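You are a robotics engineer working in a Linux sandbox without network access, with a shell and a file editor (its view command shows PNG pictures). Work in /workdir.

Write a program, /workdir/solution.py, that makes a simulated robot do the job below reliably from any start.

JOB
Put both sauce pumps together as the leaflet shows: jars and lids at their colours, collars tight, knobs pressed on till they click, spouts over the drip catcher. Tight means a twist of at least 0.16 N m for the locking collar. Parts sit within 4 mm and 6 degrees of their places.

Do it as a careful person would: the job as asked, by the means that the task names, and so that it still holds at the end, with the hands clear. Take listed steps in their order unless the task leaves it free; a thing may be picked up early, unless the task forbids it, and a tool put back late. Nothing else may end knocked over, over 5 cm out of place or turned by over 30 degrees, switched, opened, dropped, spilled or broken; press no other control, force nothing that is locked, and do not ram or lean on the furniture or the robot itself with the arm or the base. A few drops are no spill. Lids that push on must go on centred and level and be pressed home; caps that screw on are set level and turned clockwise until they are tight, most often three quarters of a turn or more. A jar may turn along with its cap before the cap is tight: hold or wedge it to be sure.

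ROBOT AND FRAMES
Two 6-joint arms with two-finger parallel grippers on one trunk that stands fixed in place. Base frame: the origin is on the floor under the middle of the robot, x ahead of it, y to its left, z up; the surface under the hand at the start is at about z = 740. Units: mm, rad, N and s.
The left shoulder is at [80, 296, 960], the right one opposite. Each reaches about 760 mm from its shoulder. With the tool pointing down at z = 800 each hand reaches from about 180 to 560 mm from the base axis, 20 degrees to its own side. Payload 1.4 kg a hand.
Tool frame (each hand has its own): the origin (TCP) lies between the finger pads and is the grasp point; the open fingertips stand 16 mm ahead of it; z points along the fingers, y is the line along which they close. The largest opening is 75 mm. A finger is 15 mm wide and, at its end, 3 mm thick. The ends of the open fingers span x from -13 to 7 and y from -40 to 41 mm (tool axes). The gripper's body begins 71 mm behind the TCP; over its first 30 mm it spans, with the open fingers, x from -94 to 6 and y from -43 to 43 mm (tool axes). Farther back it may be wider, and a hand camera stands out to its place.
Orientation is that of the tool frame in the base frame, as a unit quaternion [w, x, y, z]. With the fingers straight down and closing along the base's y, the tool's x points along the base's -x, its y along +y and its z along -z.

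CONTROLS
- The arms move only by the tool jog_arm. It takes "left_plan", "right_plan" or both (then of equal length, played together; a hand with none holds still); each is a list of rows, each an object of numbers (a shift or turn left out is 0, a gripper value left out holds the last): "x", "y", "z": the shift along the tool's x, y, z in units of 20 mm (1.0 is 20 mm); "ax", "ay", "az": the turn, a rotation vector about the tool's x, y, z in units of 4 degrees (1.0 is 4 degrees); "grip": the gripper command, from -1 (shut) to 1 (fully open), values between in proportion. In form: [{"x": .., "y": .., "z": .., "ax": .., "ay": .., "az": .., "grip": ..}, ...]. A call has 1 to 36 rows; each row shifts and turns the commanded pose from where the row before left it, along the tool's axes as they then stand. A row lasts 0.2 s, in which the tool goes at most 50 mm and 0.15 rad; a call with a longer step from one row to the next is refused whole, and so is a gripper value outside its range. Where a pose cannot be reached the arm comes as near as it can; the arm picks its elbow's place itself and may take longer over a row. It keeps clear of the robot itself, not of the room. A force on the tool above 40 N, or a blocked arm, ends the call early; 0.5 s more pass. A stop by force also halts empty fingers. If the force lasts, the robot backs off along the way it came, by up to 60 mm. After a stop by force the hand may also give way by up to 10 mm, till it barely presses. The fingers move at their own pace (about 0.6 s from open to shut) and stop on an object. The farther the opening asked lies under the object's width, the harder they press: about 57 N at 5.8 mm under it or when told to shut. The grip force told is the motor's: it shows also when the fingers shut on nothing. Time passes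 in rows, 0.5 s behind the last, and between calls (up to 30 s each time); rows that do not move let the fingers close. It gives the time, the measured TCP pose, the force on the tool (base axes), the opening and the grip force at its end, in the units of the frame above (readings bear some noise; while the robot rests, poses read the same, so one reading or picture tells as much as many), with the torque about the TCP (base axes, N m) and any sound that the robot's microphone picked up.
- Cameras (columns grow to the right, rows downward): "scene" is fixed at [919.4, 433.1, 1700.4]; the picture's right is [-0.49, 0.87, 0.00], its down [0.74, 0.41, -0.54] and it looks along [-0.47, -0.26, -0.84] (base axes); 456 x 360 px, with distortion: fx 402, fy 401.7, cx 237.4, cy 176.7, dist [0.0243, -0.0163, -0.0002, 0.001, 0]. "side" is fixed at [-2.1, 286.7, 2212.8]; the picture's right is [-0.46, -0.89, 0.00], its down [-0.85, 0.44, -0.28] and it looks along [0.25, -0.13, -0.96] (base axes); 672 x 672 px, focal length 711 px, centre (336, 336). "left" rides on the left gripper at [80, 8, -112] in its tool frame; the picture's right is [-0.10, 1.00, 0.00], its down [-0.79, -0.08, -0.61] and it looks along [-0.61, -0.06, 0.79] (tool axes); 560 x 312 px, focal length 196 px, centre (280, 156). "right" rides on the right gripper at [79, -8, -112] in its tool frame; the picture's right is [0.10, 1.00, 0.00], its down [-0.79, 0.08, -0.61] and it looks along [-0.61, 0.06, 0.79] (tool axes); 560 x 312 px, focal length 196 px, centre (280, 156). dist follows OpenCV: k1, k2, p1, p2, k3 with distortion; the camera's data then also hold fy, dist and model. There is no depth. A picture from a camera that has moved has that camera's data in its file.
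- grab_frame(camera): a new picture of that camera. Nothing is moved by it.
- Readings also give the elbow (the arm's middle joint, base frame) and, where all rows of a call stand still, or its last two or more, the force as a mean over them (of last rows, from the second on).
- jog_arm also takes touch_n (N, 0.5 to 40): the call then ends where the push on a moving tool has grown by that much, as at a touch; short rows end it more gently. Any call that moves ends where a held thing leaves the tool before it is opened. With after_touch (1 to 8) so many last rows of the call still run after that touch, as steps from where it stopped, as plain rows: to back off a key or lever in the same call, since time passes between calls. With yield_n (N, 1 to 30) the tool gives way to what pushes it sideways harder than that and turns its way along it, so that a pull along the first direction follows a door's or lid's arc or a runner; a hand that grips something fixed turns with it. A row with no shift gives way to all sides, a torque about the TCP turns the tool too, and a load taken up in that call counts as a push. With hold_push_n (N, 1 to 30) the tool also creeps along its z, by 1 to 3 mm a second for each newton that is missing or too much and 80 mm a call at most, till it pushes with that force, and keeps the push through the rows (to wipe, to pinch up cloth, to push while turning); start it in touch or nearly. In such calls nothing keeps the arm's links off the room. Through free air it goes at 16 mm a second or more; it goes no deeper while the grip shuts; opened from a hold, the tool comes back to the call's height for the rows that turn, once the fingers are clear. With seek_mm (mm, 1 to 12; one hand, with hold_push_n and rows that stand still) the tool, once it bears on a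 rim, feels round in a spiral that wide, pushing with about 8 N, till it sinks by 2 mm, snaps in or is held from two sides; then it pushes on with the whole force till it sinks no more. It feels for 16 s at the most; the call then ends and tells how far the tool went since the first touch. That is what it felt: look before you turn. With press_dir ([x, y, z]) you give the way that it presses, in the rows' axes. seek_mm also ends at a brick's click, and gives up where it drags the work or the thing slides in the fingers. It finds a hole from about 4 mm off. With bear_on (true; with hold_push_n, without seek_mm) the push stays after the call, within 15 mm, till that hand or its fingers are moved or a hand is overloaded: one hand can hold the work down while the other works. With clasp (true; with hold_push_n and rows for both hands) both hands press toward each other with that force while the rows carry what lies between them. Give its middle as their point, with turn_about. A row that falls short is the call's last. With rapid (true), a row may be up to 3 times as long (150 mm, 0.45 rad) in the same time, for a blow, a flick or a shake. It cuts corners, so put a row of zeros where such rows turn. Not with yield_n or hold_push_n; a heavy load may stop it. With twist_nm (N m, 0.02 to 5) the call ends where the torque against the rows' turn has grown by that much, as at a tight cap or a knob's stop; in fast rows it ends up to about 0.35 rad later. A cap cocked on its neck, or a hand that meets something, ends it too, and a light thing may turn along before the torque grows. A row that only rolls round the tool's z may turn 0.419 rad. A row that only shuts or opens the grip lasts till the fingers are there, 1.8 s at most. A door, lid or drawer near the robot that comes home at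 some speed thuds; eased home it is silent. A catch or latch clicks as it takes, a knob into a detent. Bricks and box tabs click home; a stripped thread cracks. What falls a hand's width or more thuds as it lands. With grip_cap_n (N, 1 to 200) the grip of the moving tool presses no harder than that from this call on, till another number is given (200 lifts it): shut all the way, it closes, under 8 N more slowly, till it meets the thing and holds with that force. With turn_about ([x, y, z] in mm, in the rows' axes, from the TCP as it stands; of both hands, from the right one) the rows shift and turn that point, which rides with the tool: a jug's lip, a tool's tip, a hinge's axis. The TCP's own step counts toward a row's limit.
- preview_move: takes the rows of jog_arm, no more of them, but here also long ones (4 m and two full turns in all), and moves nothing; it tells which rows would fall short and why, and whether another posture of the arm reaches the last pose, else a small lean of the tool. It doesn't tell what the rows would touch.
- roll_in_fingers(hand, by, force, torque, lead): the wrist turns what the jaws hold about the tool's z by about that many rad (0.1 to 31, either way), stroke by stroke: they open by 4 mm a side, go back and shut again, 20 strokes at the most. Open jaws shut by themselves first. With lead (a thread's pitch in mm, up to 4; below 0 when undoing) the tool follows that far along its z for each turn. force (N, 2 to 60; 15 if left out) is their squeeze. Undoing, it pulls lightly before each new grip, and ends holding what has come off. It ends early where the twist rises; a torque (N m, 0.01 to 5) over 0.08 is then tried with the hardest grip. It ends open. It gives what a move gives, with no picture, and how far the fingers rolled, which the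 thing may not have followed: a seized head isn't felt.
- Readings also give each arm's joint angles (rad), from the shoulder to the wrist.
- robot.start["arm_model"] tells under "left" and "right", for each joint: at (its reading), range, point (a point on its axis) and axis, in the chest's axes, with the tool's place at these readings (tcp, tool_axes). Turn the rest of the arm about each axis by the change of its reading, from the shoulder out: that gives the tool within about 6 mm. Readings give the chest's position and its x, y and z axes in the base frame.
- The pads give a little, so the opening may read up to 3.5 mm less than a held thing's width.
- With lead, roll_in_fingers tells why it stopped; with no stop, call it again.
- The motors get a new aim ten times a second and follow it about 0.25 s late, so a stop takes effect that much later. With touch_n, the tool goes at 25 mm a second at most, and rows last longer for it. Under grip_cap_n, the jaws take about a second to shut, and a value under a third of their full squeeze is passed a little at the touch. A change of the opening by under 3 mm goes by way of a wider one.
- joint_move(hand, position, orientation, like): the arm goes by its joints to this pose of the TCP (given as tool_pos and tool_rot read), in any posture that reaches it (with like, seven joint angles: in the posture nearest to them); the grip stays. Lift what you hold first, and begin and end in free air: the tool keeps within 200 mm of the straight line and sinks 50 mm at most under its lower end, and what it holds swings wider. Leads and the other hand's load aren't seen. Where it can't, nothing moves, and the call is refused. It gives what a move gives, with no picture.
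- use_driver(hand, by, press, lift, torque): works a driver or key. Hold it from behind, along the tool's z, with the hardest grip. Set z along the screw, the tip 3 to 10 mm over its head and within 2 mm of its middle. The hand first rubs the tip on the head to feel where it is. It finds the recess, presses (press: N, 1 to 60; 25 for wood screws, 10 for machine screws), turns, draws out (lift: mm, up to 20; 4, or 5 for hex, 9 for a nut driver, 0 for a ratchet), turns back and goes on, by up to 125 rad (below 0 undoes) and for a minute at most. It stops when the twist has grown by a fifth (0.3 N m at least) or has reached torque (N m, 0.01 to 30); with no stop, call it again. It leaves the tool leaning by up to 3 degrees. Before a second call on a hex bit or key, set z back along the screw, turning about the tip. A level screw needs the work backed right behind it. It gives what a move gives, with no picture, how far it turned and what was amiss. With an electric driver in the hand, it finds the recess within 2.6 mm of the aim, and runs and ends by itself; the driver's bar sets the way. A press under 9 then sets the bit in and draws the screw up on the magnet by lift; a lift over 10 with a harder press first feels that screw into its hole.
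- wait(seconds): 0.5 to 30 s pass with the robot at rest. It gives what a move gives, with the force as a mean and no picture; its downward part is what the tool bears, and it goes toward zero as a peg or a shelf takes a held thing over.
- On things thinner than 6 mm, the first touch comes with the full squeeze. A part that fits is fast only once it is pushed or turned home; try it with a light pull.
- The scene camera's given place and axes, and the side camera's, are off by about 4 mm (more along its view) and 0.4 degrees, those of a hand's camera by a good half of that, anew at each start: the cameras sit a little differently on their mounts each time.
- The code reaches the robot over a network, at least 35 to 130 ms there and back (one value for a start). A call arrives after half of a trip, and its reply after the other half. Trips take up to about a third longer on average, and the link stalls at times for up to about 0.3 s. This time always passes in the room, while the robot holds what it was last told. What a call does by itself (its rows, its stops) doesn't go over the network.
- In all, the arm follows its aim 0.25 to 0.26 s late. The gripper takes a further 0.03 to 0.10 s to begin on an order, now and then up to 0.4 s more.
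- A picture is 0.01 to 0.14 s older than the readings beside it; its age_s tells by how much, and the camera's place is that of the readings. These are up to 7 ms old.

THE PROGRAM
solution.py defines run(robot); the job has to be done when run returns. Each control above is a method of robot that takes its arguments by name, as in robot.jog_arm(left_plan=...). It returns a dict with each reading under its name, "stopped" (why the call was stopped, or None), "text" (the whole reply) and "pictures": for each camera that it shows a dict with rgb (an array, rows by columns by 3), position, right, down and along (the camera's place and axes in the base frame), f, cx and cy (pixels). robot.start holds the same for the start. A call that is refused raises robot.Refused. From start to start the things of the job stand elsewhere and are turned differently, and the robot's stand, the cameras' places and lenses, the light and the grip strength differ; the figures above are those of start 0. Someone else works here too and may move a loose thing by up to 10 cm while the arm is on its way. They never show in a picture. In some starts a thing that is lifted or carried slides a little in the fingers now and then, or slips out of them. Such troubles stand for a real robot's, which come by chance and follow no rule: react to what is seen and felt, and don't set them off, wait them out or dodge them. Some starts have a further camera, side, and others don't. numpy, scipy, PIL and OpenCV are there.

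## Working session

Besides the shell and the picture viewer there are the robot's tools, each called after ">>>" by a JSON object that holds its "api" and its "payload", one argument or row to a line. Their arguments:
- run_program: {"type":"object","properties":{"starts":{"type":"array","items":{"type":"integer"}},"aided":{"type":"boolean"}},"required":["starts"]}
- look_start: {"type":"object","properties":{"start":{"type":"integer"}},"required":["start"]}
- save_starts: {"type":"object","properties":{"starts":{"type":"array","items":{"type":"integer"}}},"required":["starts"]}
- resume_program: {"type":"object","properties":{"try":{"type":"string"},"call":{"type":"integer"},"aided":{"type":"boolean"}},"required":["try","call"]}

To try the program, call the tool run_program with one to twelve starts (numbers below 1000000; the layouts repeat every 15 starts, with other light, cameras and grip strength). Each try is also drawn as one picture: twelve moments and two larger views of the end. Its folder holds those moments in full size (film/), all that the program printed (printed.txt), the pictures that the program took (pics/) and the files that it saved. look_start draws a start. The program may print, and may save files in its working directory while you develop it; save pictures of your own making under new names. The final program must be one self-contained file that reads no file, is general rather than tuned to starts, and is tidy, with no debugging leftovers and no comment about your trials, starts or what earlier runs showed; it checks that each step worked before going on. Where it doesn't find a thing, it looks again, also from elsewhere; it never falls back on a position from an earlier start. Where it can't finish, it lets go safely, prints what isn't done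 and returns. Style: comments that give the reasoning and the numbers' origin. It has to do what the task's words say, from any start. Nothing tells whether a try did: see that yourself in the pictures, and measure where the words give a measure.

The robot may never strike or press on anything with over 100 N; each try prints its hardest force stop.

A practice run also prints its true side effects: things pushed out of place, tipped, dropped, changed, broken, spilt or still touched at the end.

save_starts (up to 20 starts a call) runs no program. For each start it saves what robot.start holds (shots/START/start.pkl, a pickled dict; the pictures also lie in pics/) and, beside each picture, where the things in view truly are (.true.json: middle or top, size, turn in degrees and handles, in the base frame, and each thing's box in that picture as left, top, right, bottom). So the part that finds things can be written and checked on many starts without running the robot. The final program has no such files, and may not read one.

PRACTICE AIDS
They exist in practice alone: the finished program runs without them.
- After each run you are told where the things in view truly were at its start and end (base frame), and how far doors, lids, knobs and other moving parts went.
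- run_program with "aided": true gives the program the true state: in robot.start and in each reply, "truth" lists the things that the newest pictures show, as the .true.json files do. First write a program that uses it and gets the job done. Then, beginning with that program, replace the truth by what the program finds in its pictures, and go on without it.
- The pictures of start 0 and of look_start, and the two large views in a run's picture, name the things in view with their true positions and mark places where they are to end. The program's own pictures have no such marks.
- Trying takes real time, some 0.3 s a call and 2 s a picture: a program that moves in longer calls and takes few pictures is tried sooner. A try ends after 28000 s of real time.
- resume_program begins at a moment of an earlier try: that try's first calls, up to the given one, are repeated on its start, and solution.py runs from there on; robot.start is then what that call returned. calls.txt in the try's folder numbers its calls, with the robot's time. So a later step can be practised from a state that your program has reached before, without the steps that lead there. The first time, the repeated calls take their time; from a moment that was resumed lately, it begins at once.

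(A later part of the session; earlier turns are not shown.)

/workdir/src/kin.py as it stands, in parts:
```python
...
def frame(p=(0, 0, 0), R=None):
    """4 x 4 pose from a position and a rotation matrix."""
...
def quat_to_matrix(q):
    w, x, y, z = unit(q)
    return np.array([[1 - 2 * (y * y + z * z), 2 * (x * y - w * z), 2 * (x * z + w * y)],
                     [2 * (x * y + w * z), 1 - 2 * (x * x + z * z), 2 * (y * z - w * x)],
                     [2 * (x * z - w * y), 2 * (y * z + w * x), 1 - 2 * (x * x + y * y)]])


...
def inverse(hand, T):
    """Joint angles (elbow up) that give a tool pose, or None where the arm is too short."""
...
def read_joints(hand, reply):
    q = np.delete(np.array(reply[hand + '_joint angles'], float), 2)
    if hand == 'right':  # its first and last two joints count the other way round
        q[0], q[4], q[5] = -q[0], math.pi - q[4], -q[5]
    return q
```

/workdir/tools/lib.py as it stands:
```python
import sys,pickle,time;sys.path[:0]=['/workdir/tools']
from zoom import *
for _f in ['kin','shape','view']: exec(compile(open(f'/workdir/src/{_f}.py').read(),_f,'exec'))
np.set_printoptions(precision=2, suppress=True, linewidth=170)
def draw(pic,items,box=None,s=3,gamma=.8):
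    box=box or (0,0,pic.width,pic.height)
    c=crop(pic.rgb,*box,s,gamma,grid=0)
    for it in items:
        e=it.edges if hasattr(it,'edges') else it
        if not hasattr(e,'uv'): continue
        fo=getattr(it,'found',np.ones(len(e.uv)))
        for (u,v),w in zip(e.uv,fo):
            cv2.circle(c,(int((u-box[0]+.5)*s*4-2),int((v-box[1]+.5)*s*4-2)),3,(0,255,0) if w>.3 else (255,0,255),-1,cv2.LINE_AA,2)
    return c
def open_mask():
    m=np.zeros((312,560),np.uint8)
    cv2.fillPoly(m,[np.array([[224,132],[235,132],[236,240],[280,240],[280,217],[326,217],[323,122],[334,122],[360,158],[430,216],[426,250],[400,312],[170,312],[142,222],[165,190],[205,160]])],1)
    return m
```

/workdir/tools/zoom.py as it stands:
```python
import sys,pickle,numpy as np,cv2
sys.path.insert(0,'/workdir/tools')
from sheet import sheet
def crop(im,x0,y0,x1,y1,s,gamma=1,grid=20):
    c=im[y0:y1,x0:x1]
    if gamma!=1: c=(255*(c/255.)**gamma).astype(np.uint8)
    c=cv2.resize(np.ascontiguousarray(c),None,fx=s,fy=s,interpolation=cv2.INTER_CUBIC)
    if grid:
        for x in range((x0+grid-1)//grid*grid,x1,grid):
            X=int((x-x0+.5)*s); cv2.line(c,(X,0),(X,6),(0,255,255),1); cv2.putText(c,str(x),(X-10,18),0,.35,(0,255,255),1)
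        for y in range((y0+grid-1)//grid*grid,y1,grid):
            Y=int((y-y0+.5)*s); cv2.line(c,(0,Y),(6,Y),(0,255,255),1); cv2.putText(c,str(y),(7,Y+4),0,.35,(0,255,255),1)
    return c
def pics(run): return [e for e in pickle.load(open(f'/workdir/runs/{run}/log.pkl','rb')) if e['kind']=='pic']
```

View /workdir/view/a.png

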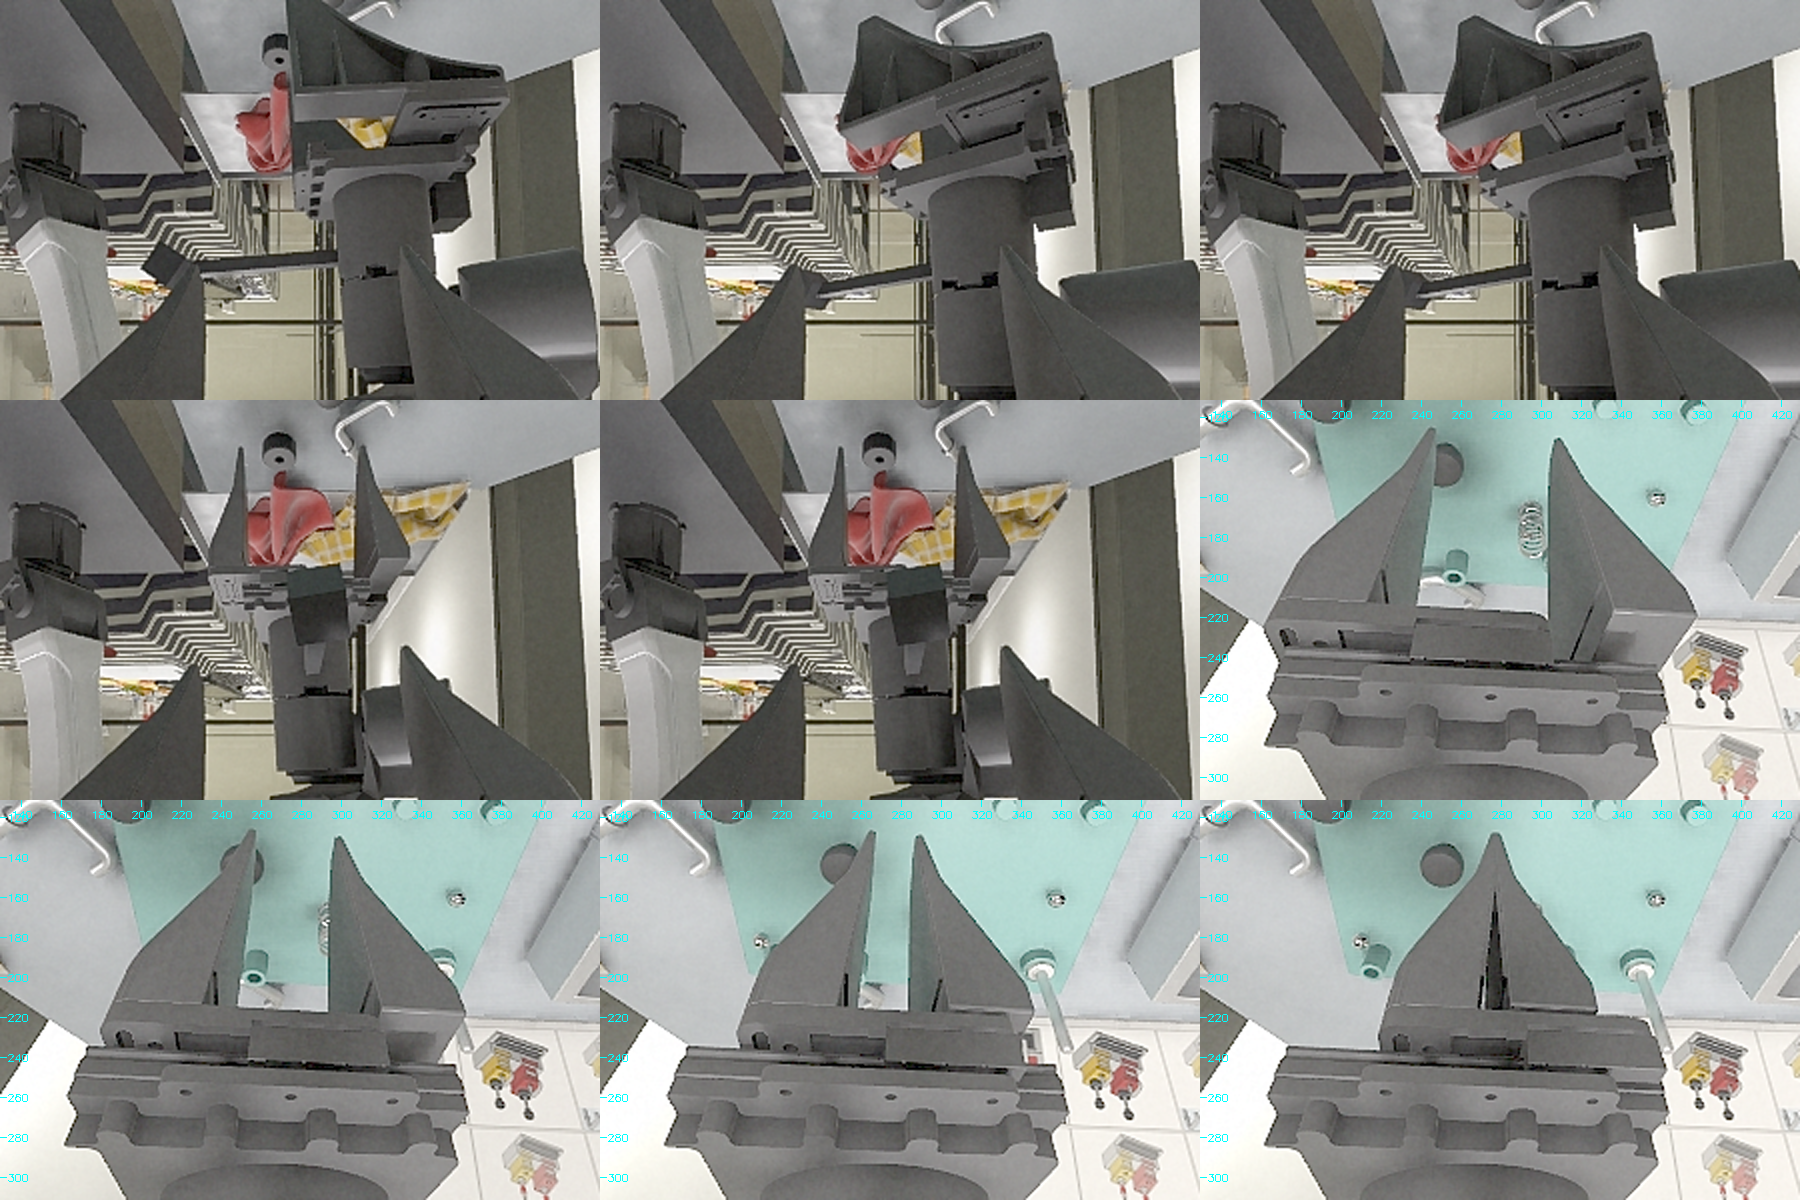

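```bash
cd /workdir/tools; python3 - <<'EOF'
from lib import *
for run in ['004_start6','004_start7','004_start10']:
    log=pickle.load(open(f'/workdir/runs/{run}/log.pkl','rb'))
    keys=set()
    for n,e in enumerate(log):
        if e['kind']!='jog': continue
        h=e['hand']; r=e['r']; keys|=set(r)
        Tm=frame(r[h+'_tool_pos'],quat_to_matrix(r[h+'_tool_rot'])); g=gap(e['cmd'],Tm)
        if np.linalg.norm(g[3:])>.07: print(run,n,h,g,read_joints(h,r),inverse(h,e['cmd']),{k:v for k,v in r.items() if 'allow' in k or 'short' in k})
print([k for k in keys if not k.startswith(('left_','right_'))])
EOF
grep -i -v "jog_arm\|grab" ../runs/004_start6/calls.txt | head
```

```text
004_start6 201 right [ 1.77 -1.34 -0.9   0.   -0.    0.27] [-0.55  0.35  1.6   1.18  1.57 -0.04] [-0.59  0.36  1.6   1.18  1.57  0.2 ] {"right joints allow a turn about the tool's z of": [2.094, 0.0]}
004_start6 203 right [ 2.1   0.3  -0.9   0.   -0.    1.06] [-0.55  0.35  1.6   1.18  1.57 -0.04] [-0.67  0.29  1.69  1.16  1.57  0.9 ] {"right joints allow a turn about the tool's z of": [2.094, 0.0]}
004_start6 205 right [-1.91 -0.92  1.6   0.01 -0.    0.83] [-0.43  0.12  1.91  1.12  1.57 -2.05] [-0.43  0.24  1.75  1.15  1.57 -1.22] {"right joints allow a turn about the tool's z of": [0.0, -2.094]}
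004_start7 170 right [-27.02  -0.65 -64.1   -0.01   0.01  -0.1 ] [-0.16 -0.39  2.45  0.82  1.4  -0.27] [-0.14 -0.29  2.69  0.47  1.39 -0.35] {"right joints allow a turn about the tool's z of": [1.92, 0.0]}
004_start7 172 right [ -2.92  11.62 -71.61   0.02  -0.01  -0.09] [ 0.21 -0.2   2.34  0.96  1.59 -0.69] [ 0.26 -0.07  2.57  0.6   1.61 -0.73] {"right joints allow a turn about the tool's z of": [1.396, -3.142]}
004_start7 174 right [-19.68  -5.71 -73.48   0.01   0.02  -0.07] [0.21 0.05 2.11 0.98 1.63 1.17] [0.26 0.16 2.33 0.65 1.65 1.14] {"right joints allow a turn about the tool's z of": [3.491, -0.873]}
004_start7 176 right [-34.32   3.84 -67.6    0.     0.02  -0.09] [0.41 0.02 2.12 0.9  1.79 0.9 ] [0.47 0.13 2.34 0.57 1.82 0.87] {"right joints allow a turn about the tool's z of": [3.142, -1.047]}
004_start7 178 right [ -2.4   10.5  -71.2    0.01   0.    -0.09] [-0.28  0.21  1.72  1.22  1.57 -0.19] [-0.24  0.25  1.96  0.93  1.57 -0.24] {"right joints allow a turn about the tool's z of": [1.92, -2.269]}
004_start7 180 right [ -2.1   10.3  -69.8    0.01   0.    -0.08] [-0.28  0.21  1.73  1.21  1.56 -0.2 ] [-0.24  0.25  1.96  0.93  1.57 -0.24] {"right joints allow a turn about the tool's z of": [1.92, -2.269]}
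004_start7 182 right [ -2.    10.1  -69.7    0.01   0.    -0.08] [-0.28  0.21  1.73  1.21  1.56 -0.2 ] [-0.24  0.25  1.96  0.93  1.57 -0.24] {"right joints allow a turn about the tool's z of": [1.92, -2.269]}
004_start7 184 right [ -2.     9.8  -69.6    0.01   0.    -0.08] [-0.28  0.21  1.73  1.21  1.56 -0.2 ] [-0.24  0.25  1.96  0.93  1.57 -0.24] {"right joints allow a turn about the tool's z of": [1.92, -2.269]}
004_start7 186 right [ -2.     9.9  -69.6    0.01   0.    -0.09] [-0.28  0.21  1.73  1.21  1.56 -0.2 ] [-0.24  0.25  1.96  0.93  1.57 -0.24] {"right joints allow a turn about the tool's z of": [1.92, -2.269]}
004_start7 188 right [ -1.9    9.8  -69.5    0.01   0.    -0.08] [-0.28  0.21  1.73  1.21  1.56 -0.2 ] [-0.24  0.25  1.96  0.93  1.57 -0.24] {"right joints allow a turn about the tool's z of": [1.92, -2.269]}
004_start7 190 right [ -1.9    9.8  -69.5    0.01   0.    -0.08] [-0.28  0.21  1.73  1.21  1.56 -0.2 ] [-0.24  0.25  1.96  0.93  1.57 -0.24] {"right joints allow a turn about the tool's z of": [1.92, -2.269]}
004_start7 192 right [  7.1    9.3  -64.6    0.01   0.01  -0.09] [-0.54  0.34  1.36  1.44  1.57 -0.45] [-0.5   0.34  1.63  1.18  1.57 -0.5 ] {"right joints allow a turn about the tool's z of": [1.571, -2.618]}
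004_start7 195 right [  6.8    9.6  -64.9    0.01   0.    -0.09] [-0.54  0.34  1.36  1.44  1.57 -0.45] [-0.5   0.34  1.63  1.18  1.57 -0.5 ] {"right joints allow a turn about the tool's z of": [1.571, 0.0]}
004_start7 197 right [ -2.97  11.46 -65.3    0.01   0.01   0.7 ] [-0.54  0.35  1.35  1.45  1.57 -0.45] [-0.59  0.36  1.6   1.18  1.57  0.2 ] {"right joints allow a turn about the tool's z of": [1.571, 0.0]}
004_start7 199 right [-10.3    5.9  -65.3    0.     0.01   1.48] [-0.54  0.35  1.35  1.45  1.57 -0.45] [-0.67  0.29  1.69  1.16  1.57  0.9 ] {"right joints allow a turn about the tool's z of": [1.571, 0.0]}
004_start7 201 right [ 19.16 -16.62 -64.6    0.09  -0.02   0.68] [-0.48  0.11  1.65  1.47  1.55 -1.95] [-0.43  0.24  1.75  1.15  1.57 -1.22] {"right joints allow a turn about the tool's z of": [0.0, -1.745]}
004_start7 203 right [  1.9  -25.6  -64.5    0.07  -0.05  -0.1 ] [-0.48  0.11  1.65  1.47  1.56 -1.96] [-0.44  0.12  1.9   1.12  1.57 -2.01] {"right joints allow a turn about the tool's z of": [0.0, -1.745]}
004_start10 205 right [ 0.64  0.07  0.5   0.   -0.01  0.28] [-0.56  0.35  1.61  1.18  1.57 -0.05] [-0.59  0.36  1.6   1.18  1.57  0.2 ] {"right joints allow a turn about the tool's z of": [2.094, 0.0]}
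004_start10 207 right [ 0.3   0.4   0.4   0.   -0.01  1.07] [-0.56  0.35  1.61  1.18  1.57 -0.05] [-0.67  0.29  1.69  1.16  1.57  0.9 ] {"right joints allow a turn about the tool's z of": [2.094, 0.0]}
004_start10 209 right [-2.4  -0.85  1.8   0.   -0.    0.83] [-0.43  0.12  1.91  1.12  1.57 -2.05] [-0.43  0.24  1.75  1.15  1.57 -1.22] {"right joints allow a turn about the tool's z of": [0.0, -2.094]}
004_start10 224 left [ -2.5   11.8  -15.5   -0.    -0.08  -0.01] [0.48 0.87 1.31 0.9  1.61 0.48] [0.49 0.98 1.17 0.99 1.57 0.49] {"left joints allow a turn about the tool's z of": [2.618, -1.571]}
['chest position', 'chest axes', 'truth', 'stopped', 'left hand out of reach, approached as far as the arm can', 'time_s', "right joints allow a turn about the tool's z of", 'right hand out of reach, approached as far as the arm can', "left joints allow a turn about the tool's z of"]
1 0.8 s joint_move
2 1.7 s joint_move
199 291.6 s joint_move
211 304.3 s joint_move
214 307.5 s wait
219 315.3 s wait
222 318.9 s wait
```

```bash
cd /workdir; ls; wc -l src/* tools/*; cat src/kin.py
```

```text
pics
runs
shots
solution.py
src
start0
tools
view
   42 src/explore_lib.py
  152 src/kin.py
  122 src/shape.py
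  196 src/view.py
   42 src/x1.py
   69 src/x2.py
   22 tools/b0.py
   27 tools/bun0.py
   56 tools/bun1.py
    9 tools/bun2.py
   57 tools/bun3.py
    6 tools/bun4.py
   42 tools/dims.py
   39 tools/err.py
   21 tools/kin0.py
   16 tools/lag.py
   18 tools/lib.py
   14 tools/sheet.py
   15 tools/t_fit.py
   19 tools/t_kin.py
   14 tools/zoom.py
  998 total
import math
import numpy as np
import cv2

UP = np.array([0.0, 0.0, 1.0])


def unit(v):
    v = np.asarray(v, float)
    return v / np.linalg.norm(v)


def rot(vector):
    """Rotation matrix of a rotation vector (rad)."""
    return cv2.Rodrigues(np.asarray(vector, float).reshape(3))[0]


def rotvec(R):
    """Rotation vector (rad) of a rotation matrix."""
    w = np.array([R[2, 1] - R[1, 2], R[0, 2] - R[2, 0], R[1, 0] - R[0, 1]]) / 2
    s = np.linalg.norm(w)
    if s < 1e-3 and np.trace(R) > 1:
        return w
    return cv2.Rodrigues(np.ascontiguousarray(R))[0].ravel()


def rot_x(deg):
    return rot([math.radians(deg), 0, 0])


def rot_y(deg):
    return rot([0, math.radians(deg), 0])


def rot_z(deg):
    return rot([0, 0, math.radians(deg)])


def frame(p=(0, 0, 0), R=None):
    """4 x 4 pose from a position and a rotation matrix."""
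    T = np.eye(4)
    T[:3, 3] = p
    if R is not None:
        T[:3, :3] = R
    return T


def inv(T):
    return frame(-T[:3, :3].T @ T[:3, 3], T[:3, :3].T)


def apply(T, points):
    return np.asarray(points, float) @ T[:3, :3].T + T[:3, 3]


def shifted(T, v):
    return frame(T[:3, 3] + v, T[:3, :3])


def nearest_rotation(M):
    U, _, Vt = np.linalg.svd(M)
    return U @ np.diag([1, 1, np.linalg.det(U @ Vt)]) @ Vt


def quat_to_matrix(q):
    w, x, y, z = unit(q)
    return np.array([[1 - 2 * (y * y + z * z), 2 * (x * y - w * z), 2 * (x * z + w * y)],
                     [2 * (x * y + w * z), 1 - 2 * (x * x + z * z), 2 * (y * z - w * x)],
                     [2 * (x * z - w * y), 2 * (y * z + w * x), 1 - 2 * (x * x + y * y)]])


def matrix_to_quat(R):
    v = rotvec(R)
    a = np.linalg.norm(v)
    return [math.cos(a / 2), *(v * (math.sin(a / 2) / a if a > 1e-9 else 0.5))]


def wrap(deg):
    return (deg + 180) % 360 - 180


DOWN = np.diag([-1.0, 1.0, -1.0])  # fingers straight down, camera on the robot's side

# Link lengths read off robot.start["arm_model"]; both arms are alike, and angles are used in the left arm's sense.
SIDE = {'left': 1.0, 'right': -1.0}
SHOULDER_OFF, UPPER, FORE, FORE_BEND = 20.0, 264.0, math.hypot(245, 60), math.atan2(60, 245)
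WRIST, TCP_IN_WRIST = 74.0, np.array([44.0, 0.0, 166.3])
Q_LOW = np.array([-2.58, -1.536, 0.035, -1.536, 0.035, -2.059])
Q_HIGH = np.array([2.58, 2.059, 3.054, 1.536, 3.107, 2.059])


def arm_base(hand):
    return np.array([60.0, 300.0 * SIDE[hand], 960.0])


def forward(hand, q):
    """Tool pose at the six joint angles, and a point and the axis of each joint."""
    c, s = math.cos(q[0]), math.sin(q[0])
    out, side = np.array([c, -s, 0.0]), np.array([s, c, 0.0])
    base = arm_base(hand)
    shoulder = base + SHOULDER_OFF * out
    elbow = shoulder + UPPER * (math.sin(q[1]) * out + math.cos(q[1]) * UP)
    a = q[1] + q[2] - math.pi / 2 - FORE_BEND
    knuckle = elbow + FORE * (math.cos(a) * out - math.sin(a) * UP)
    pitch = q[1] + q[2] + q[3] - math.pi
    down = -math.sin(pitch) * out - math.cos(pitch) * UP
    ahead = math.cos(pitch) * out - math.sin(pitch) * UP
    wrist = knuckle + WRIST * down
    b = q[4] - math.pi / 2
    z = math.cos(b) * down + math.sin(b) * side
    y0 = math.cos(b) * side - math.sin(b) * down
    x = -math.cos(q[5]) * ahead - math.sin(q[5]) * y0
    y = math.cos(q[5]) * y0 - math.sin(q[5]) * ahead
    R = np.array([x, y, z]).T
    return (frame(wrist + R @ TCP_IN_WRIST, R), np.array([base, shoulder, elbow, knuckle, wrist, wrist]),
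            np.array([-UP, side, side, side, ahead, -z]))


def inverse(hand, T):
    """Joint angles (elbow up) that give a tool pose, or None where the arm is too short."""
    R = T[:3, :3]
    w = T[:3, 3] - R @ TCP_IN_WRIST - arm_base(hand)
    q0 = -math.atan2(w[1], w[0])
    c, s = math.cos(q0), math.sin(q0)
    zo, zs, zu = c * R[0, 2] - s * R[1, 2], s * R[0, 2] + c * R[1, 2], R[2, 2]
    pitch = math.atan2(-zo, -zu)
    b = math.asin(max(-1.0, min(1.0, zs)))
    r = math.hypot(w[0], w[1]) - SHOULDER_OFF + WRIST * math.sin(pitch)
    h = w[2] + WRIST * math.cos(pitch)
    d = math.hypot(r, h)
    if not 60 < d < UPPER + FORE:
        return None
    q1 = math.atan2(r, h) - math.acos((UPPER ** 2 + d * d - FORE ** 2) / (2 * UPPER * d))
    q2 = math.pi + FORE_BEND - math.acos((UPPER ** 2 + FORE ** 2 - d * d) / (2 * UPPER * FORE))
    ahead = np.array([math.cos(pitch) * c, -math.cos(pitch) * s, -math.sin(pitch)])
    q5 = math.atan2(-ahead @ R[:, 1], -ahead @ R[:, 0])
    return np.array([q0, q1, q2, pitch + math.pi - q1 - q2, b + math.pi / 2, q5])


def joint_room(hand, T):
    """Angle (rad) left to the nearest joint stop or to the stretched elbow; negative where out of reach."""
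    q = inverse(hand, T)
    if q is None:
        return -1.0
    return min((q - Q_LOW).min(), (Q_HIGH - q).min(), (q[2] - FORE_BEND - 0.2) / 2)


def read_joints(hand, reply):
    q = np.delete(np.array(reply[hand + '_joint angles'], float), 2)
    if hand == 'right':  # its first and last two joints count the other way round
        q[0], q[4], q[5] = -q[0], math.pi - q[4], -q[5]
    return q
```

```bash
cd /workdir; cat src/shape.py src/view.py
```

```text
# ---------------------------------------------------------------- shapes

def prism(x, y, half_x, half_y, z0, z1, corner=0.0):
    """An upright box with rounded corners."""
    return (x, y, half_x, half_y, z0, z1, corner)


def disc(x, y, radius, z0, z1):
    return prism(x, y, radius, radius, z0, z1, radius)


def prism_distance(prisms, p):
    """Signed distance of the points p to the nearest of the prisms."""
    x, y, hx, hy, z0, z1, r = prisms.T[:, :, None]
    dx, dy = np.abs(p[:, 0] - x) - (hx - r), np.abs(p[:, 1] - y) - (hy - r)
    side = np.hypot(np.maximum(dx, 0), np.maximum(dy, 0)) + np.minimum(np.maximum(dx, dy), 0) - r
    dz = np.maximum(z0 - p[:, 2], p[:, 2] - z1)
    return (np.hypot(np.maximum(side, 0), np.maximum(dz, 0)) + np.minimum(np.maximum(side, dz), 0)).min(0)


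def spread(a, b, step):
    """Evenly spaced points between a and b, short of both ends."""
    a, b = np.array(a, float), np.array(b, float)
    n = max(1, round(np.linalg.norm(b - a) / step))
    return a + (b - a) * ((np.arange(n) + 0.5) / n)[:, None]


class Shape:
    """A part as prisms less hollows, plus round bars. It gives distances (for sight lines and for the room that the
    hand needs) and the edges that a camera can see of it."""

    def __init__(self, solid, hollow=(), bars=(), lines=(), step=2.0):
        self.solid = np.array(solid, float).reshape(-1, 7)
        self.hollow = np.array(hollow, float).reshape(-1, 7) + [0, 0, 0, 0, -0.01, 0.01, 0]
        # A hollow that reaches a face is cut well through it.
        for h in self.hollow:
            for k, way in ((4, -1), (5, 1)):
                if prism_distance(self.solid, np.array([[h[0] + h[2] - 0.1, h[1], h[k] + 0.3 * way]]))[0] > 0:
                    h[k] += 2 * way
        self.bars = [(np.array(a, float), np.array(b, float), r) for a, b, r in bars]
        rows = []  # point, direction, radius: an edge has radius 0, else the point is on the axis of something round

        def line(a, b, radius=0.0):
            rows.extend([*p, *unit(np.subtract(b, a)), radius] for p in spread(a, b, step))

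        for x, y, hx, hy, z0, z1, r in list(solid) + list(hollow):
            corners = [(x + sx * (hx - r), y + sy * (hy - r)) for sx, sy in ((1, 1), (-1, 1), (-1, -1), (1, -1))]
            for k, c in enumerate(corners):
                if k == 0 or hx > r:
                    line((*c, z0), (*c, z1), r)
                n, out = corners[(k + 1) % 4], r * rot_z(90 * k + 90)[:2, 0]
                for z in (z0, z1):
                    if c != n:
                        line((*(c + out), z), (*(n + out), z))
                    if r:
                        for a in spread([k * math.pi / 2], [(k + 1) * math.pi / 2], min(step / r, 0.3))[:, 0]:
                            rows.append([c[0] + r * math.cos(a), c[1] + r * math.sin(a), z, -math.sin(a), math.cos(a), 0, 0])
        for a, b, r in self.bars:
            if (a != b).any():
                line(a, b, r)
        for a, b in lines:
            line(a, b)
        self.rows = np.array(rows, float).reshape(-1, 7)
        ends = [(x + s * hx, y + s * hy, z) for x, y, hx, hy, z0, z1, r in solid for s, z in ((-1, z0), (1, z1))]
        ends += [p + s * r for a, b, r in self.bars for p in (a, b) for s in (-1, 1)]
        self.low, self.high = np.min(ends, 0), np.max(ends, 0)
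        self.middle, self.radius = (self.low + self.high) / 2, np.linalg.norm(self.high - self.low) / 2

    def distance(self, p):
        d = prism_distance(self.solid, p) if len(self.solid) else np.full(len(p), 1e3)
        if len(self.hollow):
            d = np.maximum(d, -prism_distance(self.hollow, p))
        for a, b, r in self.bars:
            t = np.clip((p - a) @ (b - a) / max((b - a) @ (b - a), 1e-9), 0, 1)
            d = np.minimum(d, np.linalg.norm(p - a - t[:, None] * (b - a), axis=1) - r)
        return d

    def blocks(self, p, eye, margin=-0.25):
        """Which of the points p it hides from the eye; the rays are walked in steps of the free distance."""
        ray = eye - p
        length = np.linalg.norm(ray, axis=1)
        ray = ray / length[:, None]
        safe = np.where(np.abs(ray) < 1e-9, 1e-9, ray)
        a, b = (self.low - 3 - p) / safe, (self.high + 3 - p) / safe
        t, end = np.maximum(np.minimum(a, b).max(1), 0.8), np.minimum(np.maximum(a, b).min(1), length)
        hidden = np.zeros(len(p), bool)
        live = np.flatnonzero(t < end)
        while len(live):
            d = self.distance(p[live] + t[live, None] * ray[live]) - margin
            hidden[live[d < 0]] = True
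            t[live] += np.maximum(d, 1.0 + 0.02 * t[live])
            live = live[(d >= 0) & (t[live] < end[live])]
        return hidden

    def outline(self, eye):
        """Points and directions of all edges, and of the outlines of round pieces as seen from the eye."""
        sharp, round_ = self.rows[self.rows[:, 6] == 0], self.rows[self.rows[:, 6] > 0]
        points, along = [sharp[:, :3]], [sharp[:, 3:6]]
        c, t, r = round_[:, :3], round_[:, 3:6], round_[:, 6:]
        to_eye = eye - c
        to_eye -= (to_eye * t).sum(1, keepdims=True) * t
        far = np.maximum(np.linalg.norm(to_eye, axis=1, keepdims=True), 1e-6)
        cos = np.minimum(r / far, 1)
        for s in (-1, 1):
            points.append(c + r * (cos * to_eye + s * np.sqrt(1 - cos ** 2) * np.cross(t, to_eye)) / far)
            along.append(t)
        for a, b, r in self.bars:
            if (a == b).all():
                w, cos = unit(eye - a), r / np.linalg.norm(eye - a)
                u = unit(np.cross(w, [0.31, 0.83, 0.07]))
                angle = np.linspace(0, 2 * math.pi, 32, endpoint=False)[:, None]
                out = np.cos(angle) * u + np.sin(angle) * np.cross(w, u)
                points.append(a + r * (cos * w + math.sqrt(1 - cos ** 2) * out))
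                along.append(np.cross(w, out))
        return np.vstack(points), np.vstack(along)

    def visible(self, points, eye):
        ok = np.abs(self.distance(points)) < 0.35
        ok[ok] = ~self.blocks(points[ok], eye)
        return ok


# ---------------------------------------------------------------- pictures and edge fitting

GAMMA = 1.5


def nudge(T, step):
    """The pose T shifted (mm) and turned (rad) along its own axes."""
    return T @ frame(step[:3], rot(step[3:]))


def gap(A, B):
    """The step for which nudge(A, step) is B."""
    D = inv(A) @ B
    return np.concatenate([D[:3, 3], rotvec(D[:3, :3])])


def lookup(image, uv):
    """Bilinear samples of a float image at points of any array shape (..., 2)."""
    flat = np.ascontiguousarray(uv, np.float32).reshape(-1, uv.shape[-2], 2)
    out = cv2.remap(image, flat, None, cv2.INTER_LINEAR, borderMode=cv2.BORDER_REPLICATE)
    return out.reshape(uv.shape[:-1] + image.shape[2:])


class Picture:
    """One picture of a hand camera, with its edges."""

    def __init__(self, data, covered=None):
        self.rgb = np.asarray(data['rgb'])
        self.f = float(data['f'])
        self.centre = np.array([data['cx'] - 0.5, data['cy'] - 0.5])  # pixel indices count from the first one's middle
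        self.read = frame(data['position'], nearest_rotation(np.array([data['right'], data['down'], data['along']]).T))
        self.height, self.width = self.rgb.shape[:2]
        self.covered = np.zeros(self.rgb.shape[:2], bool) if covered is None else covered
        # Edges are placed on the light's own scale, where blur is even-handed, and then scaled by the brightness
        # round about, so that the edges of black parts count as well.
        level = self.rgb.astype(np.float32) / 128 + 0.03
        tone = cv2.GaussianBlur(level ** GAMMA, (0, 0), 0.6)
        gain = 64 / GAMMA * cv2.GaussianBlur(tone, (0, 0), 4) ** (0.5 / GAMMA - 1)
        self.gx = cv2.Scharr(tone, cv2.CV_32F, 1, 0, scale=1 / 32) * gain
        self.gy = cv2.Scharr(tone, cv2.CV_32F, 0, 1, scale=1 / 32) * gain
        self.fields = {}

    def project(self, p):
        return p[..., :2] / np.maximum(p[..., 2:], 1.0) * self.f + self.centre

    def rays(self, uv):
        xy = (np.asarray(uv, float) - self.centre) / self.f
        return np.concatenate([xy, np.ones(xy.shape[:-1] + (1,))], -1)

    def shows(self, p, border=2):
        uv = self.project(p)
        ok = (p[:, 2] > 20) & (uv.min(1) > border) & (uv[:, 0] < self.width - 1 - border) & (uv[:, 1] < self.height - 1 - border)
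        at = np.rint(uv[ok]).astype(int)
        ok[ok] = ~self.covered[at[:, 1], at[:, 0]]
        return ok

    def field(self, blur):
        """Thin edges as (cos, sin) of twice their normal's angle. Clutter of all directions averages to zero in it."""
        if not self.fields:
            xx, yy, xy = [(a * b).sum(2) / 3 for a, b in ((self.gx, self.gx), (self.gy, self.gy), (self.gx, self.gy))]
            strength = np.sqrt(xx + yy)
            thin = np.maximum(strength - cv2.GaussianBlur(strength, (0, 0), 1.6) - 0.15, 0)
            scale = thin / (thin + 1.2) / (xx + yy + 1e-6) * ~self.covered
            self.fields[0] = np.dstack([(xx - yy) * scale, 2 * xy * scale]).astype(np.float32)
        if blur not in self.fields:
            self.fields[blur] = cv2.GaussianBlur(self.fields[0], (0, 0), blur) * np.float32(math.hypot(1, blur / 0.8))
        return self.fields[blur]


class Edges:
    """The edges of a shape that a picture should show if the shape has the pose T in the camera's frame."""

    def __init__(self, picture, shape, T, others=(), most=500):
        self.picture = picture
        eye = inv(T)[:3, 3]
        p, t = shape.outline(eye)
        ok = picture.shows(apply(T, p))
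        ok[ok] = shape.visible(p[ok], eye)
        for other, U in others:
            if ok.any():
                ok[ok] = ~other.blocks(apply(inv(U) @ T, p[ok]), inv(U)[:3, 3], 0.3)
        self.index = np.flatnonzero(ok)
        if len(self.index) > most:
            self.index = self.index[np.linspace(0, len(self.index) - 1, most).astype(int)]
        self.p, self.t = p[self.index], t[self.index]
        self.place(T)

    def place(self, T):
        """Sets the pixels, their normals, their weights and how they move with a nudge of T."""
        pic, R = self.picture, T[:3, :3]
        c = apply(T, self.p)
        z = np.maximum(c[:, 2], 1.0)
        D = np.zeros((len(c), 2, 3))
        D[:, 0, 0] = D[:, 1, 1] = pic.f / z
        D[:, :, 2] = -pic.f * c[:, :2] / z[:, None] ** 2
        D = D @ R
        self.uv = pic.project(c)
        self.J = np.concatenate([D, np.cross(self.p[:, None, :], D)], 2)
        d = np.einsum('nij,nj->ni', D, self.t)
        length = np.linalg.norm(d, axis=1) + 1e-9
        self.normal = np.stack([-d[:, 1], d[:, 0]], 1) / length[:, None]
        self.weight = np.minimum(length * z / pic.f, 1.0)  # an edge seen end-on counts for little
        self.double = np.stack([self.normal[:, 0] ** 2 - self.normal[:, 1] ** 2, 2 * self.normal.prod(1)], 1)

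    def scores(self, steps, blur):
        """Mean agreement with the picture's edges after each of the nudges."""
        moved = self.uv + (self.J.reshape(-1, 6) @ steps.T).T.reshape(len(steps), -1, 2)
        seen = lookup(self.picture.field(blur), moved)
        return seen.reshape(len(steps), -1) @ (self.double * self.weight[:, None]).ravel().astype(np.float32) / self.weight.sum()

    def territory(self):
        """How far each point may look to either side before an edge belongs to a parallel neighbour."""
        n, uv = self.normal.astype(np.float32), self.uv.astype(np.float32)
        t = n[:, ::-1] * np.float32([1, -1])
        across, along = n @ uv.T - (n * uv).sum(1)[:, None], t @ uv.T - (t * uv).sum(1)[:, None]
        near = (np.abs(along) < np.minimum(3 * np.abs(across), 4)) & (np.abs(n @ n.T) > 0.9) & (np.abs(across) > 0.8)
        return (np.where(near & (across < 0), across / 2, -99).max(1), np.where(near & (across > 0), across / 2, 99).min(1))

    def match(self, reach, territory=None):
        """For each point the offset (pixels along its normal) of the best edge within reach, and that edge's worth."""
        s = np.arange(-reach - 1, reach + 1.01, 0.5)
        at = self.uv[:, None, :] + s[None, :, None] * self.normal[:, None, :]
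        gx, gy = lookup(self.picture.gx, at), lookup(self.picture.gy, at)
        nx, ny = self.normal[:, 0, None, None], self.normal[:, 1, None, None]
        across = np.sqrt(((gx * nx + gy * ny) ** 2).mean(2))
        whole = np.sqrt((gx * gx + gy * gy).mean(2)) + 1e-6
        mid = across[:, 1:-1]
        peak = (mid >= across[:, :-2]) & (mid > across[:, 2:])
        if territory is not None:
            peak &= (s[1:-1] > territory[0][:, None] - 0.25) & (s[1:-1] < territory[1][:, None] + 0.25)
        worth = peak * mid ** 2 / (mid ** 2 + 6) * (mid / whole[:, 1:-1]) ** 6
        k = (worth * mid ** 0.3 * np.exp(-0.5 * (s[1:-1] / reach * 1.5) ** 2)).argmax(1)
        n = np.arange(len(k))
        a, b, c = across[n, k], across[n, k + 1], across[n, k + 2]
        return s[k + 1] + 0.25 * np.clip((a - c) / np.minimum(a - 2 * b + c, -1e-6), -1, 1), worth[n, k]


class Fit:
    """Where a shape is in a picture, from a guess T (in the camera's frame) and that guess's covariance."""

    def __init__(self, picture, shape, T, covariance, others=(), seed=0):
        self.T, self.score, self.count = T, 0.0, 0
        self.guess, self.prior = T, np.linalg.inv(covariance)
        root = np.linalg.cholesky(covariance)
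        random = np.random.default_rng(seed)
        # Coarse to fine: draw nudges, keep the best few, draw again round them, until they agree within a pixel.
        for attempt in range(2):
            edges = Edges(picture, shape, self.T, others, 160)
            if len(edges.p) < 12:
                return
            offset = gap(T, self.T)
            steps = random.standard_normal((1500 if attempt == 0 else 400, 6)) @ root.T
            steps[0] = 0
            across = np.einsum('ni,nij->nj', edges.normal, edges.J)
            for _ in range(7):
                scatter = float(np.sqrt(np.mean((across @ (steps - steps.mean(0)).T) ** 2)))
                if scatter < 0.6:
                    break
                blur = 0.7 if scatter < 2.5 else 1.4 if scatter < 7 else 2.8
                total = steps + offset
                worth = edges.scores(steps, blur) - 0.003 * ((total @ self.prior) * total).sum(1)
                best = steps[np.argsort(-worth)[:24]]
                width = 0.4 * np.linalg.cholesky(np.cov(best.T) + 0.01 * np.cov(steps.T) + 1e-4 * covariance)
                steps = np.vstack([best, np.repeat(best, 16, 0) + random.standard_normal((384, 6)) @ width.T])
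                if _ >= 3:
                    steps = np.vstack([best[:1], best[0] + 0.7 * (steps - steps.mean(0))])
            self.T = nudge(self.T, steps[0])
            if np.abs(edges.J @ steps[0]).max() < 6:
                break
            root = root * 0.35
        self.refine(picture, shape, others)

    def refine(self, picture, shape, others):
        """Least squares on the nearest edges, with less and less patience for those far off."""
        edges = self.edges = Edges(picture, shape, self.T, others)
        if len(edges.p) < 12:
            return
        territory = edges.territory()
        for reach in (2.5, 2, 1.5, 1.5, 1.5):
            off, worth = edges.match(reach, territory if reach < 2.5 else None)
            A = np.einsum('ni,nij->nj', edges.normal, edges.J)
            step = np.zeros(6)
            for _ in range(3):
                w = edges.weight * worth / (1 + ((off - A @ step) / (0.4 * reach)) ** 2) ** 2
                # Neighbouring points err alike (bevels, blur), so a whole part is trusted like 40 points of 0.5 pixel.
                scale = min(0.4, 40 / max(w.sum(), 1)) / 0.5 ** 2
                H, g = scale * (A.T * w) @ A, scale * (A.T * w) @ off
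                step = np.linalg.solve(H + self.prior, g - self.prior @ gap(self.guess, self.T))
            self.T = nudge(self.T, step)
            edges.place(self.T)
        self.information, self.pull = H, g - H @ step
        self.off, self.found = off - A @ step, worth * np.exp(-0.5 * ((off - A @ step) / 0.8) ** 2)
        self.count = float(edges.weight.sum())
        self.score = float(edges.weight @ self.found) / self.count
```

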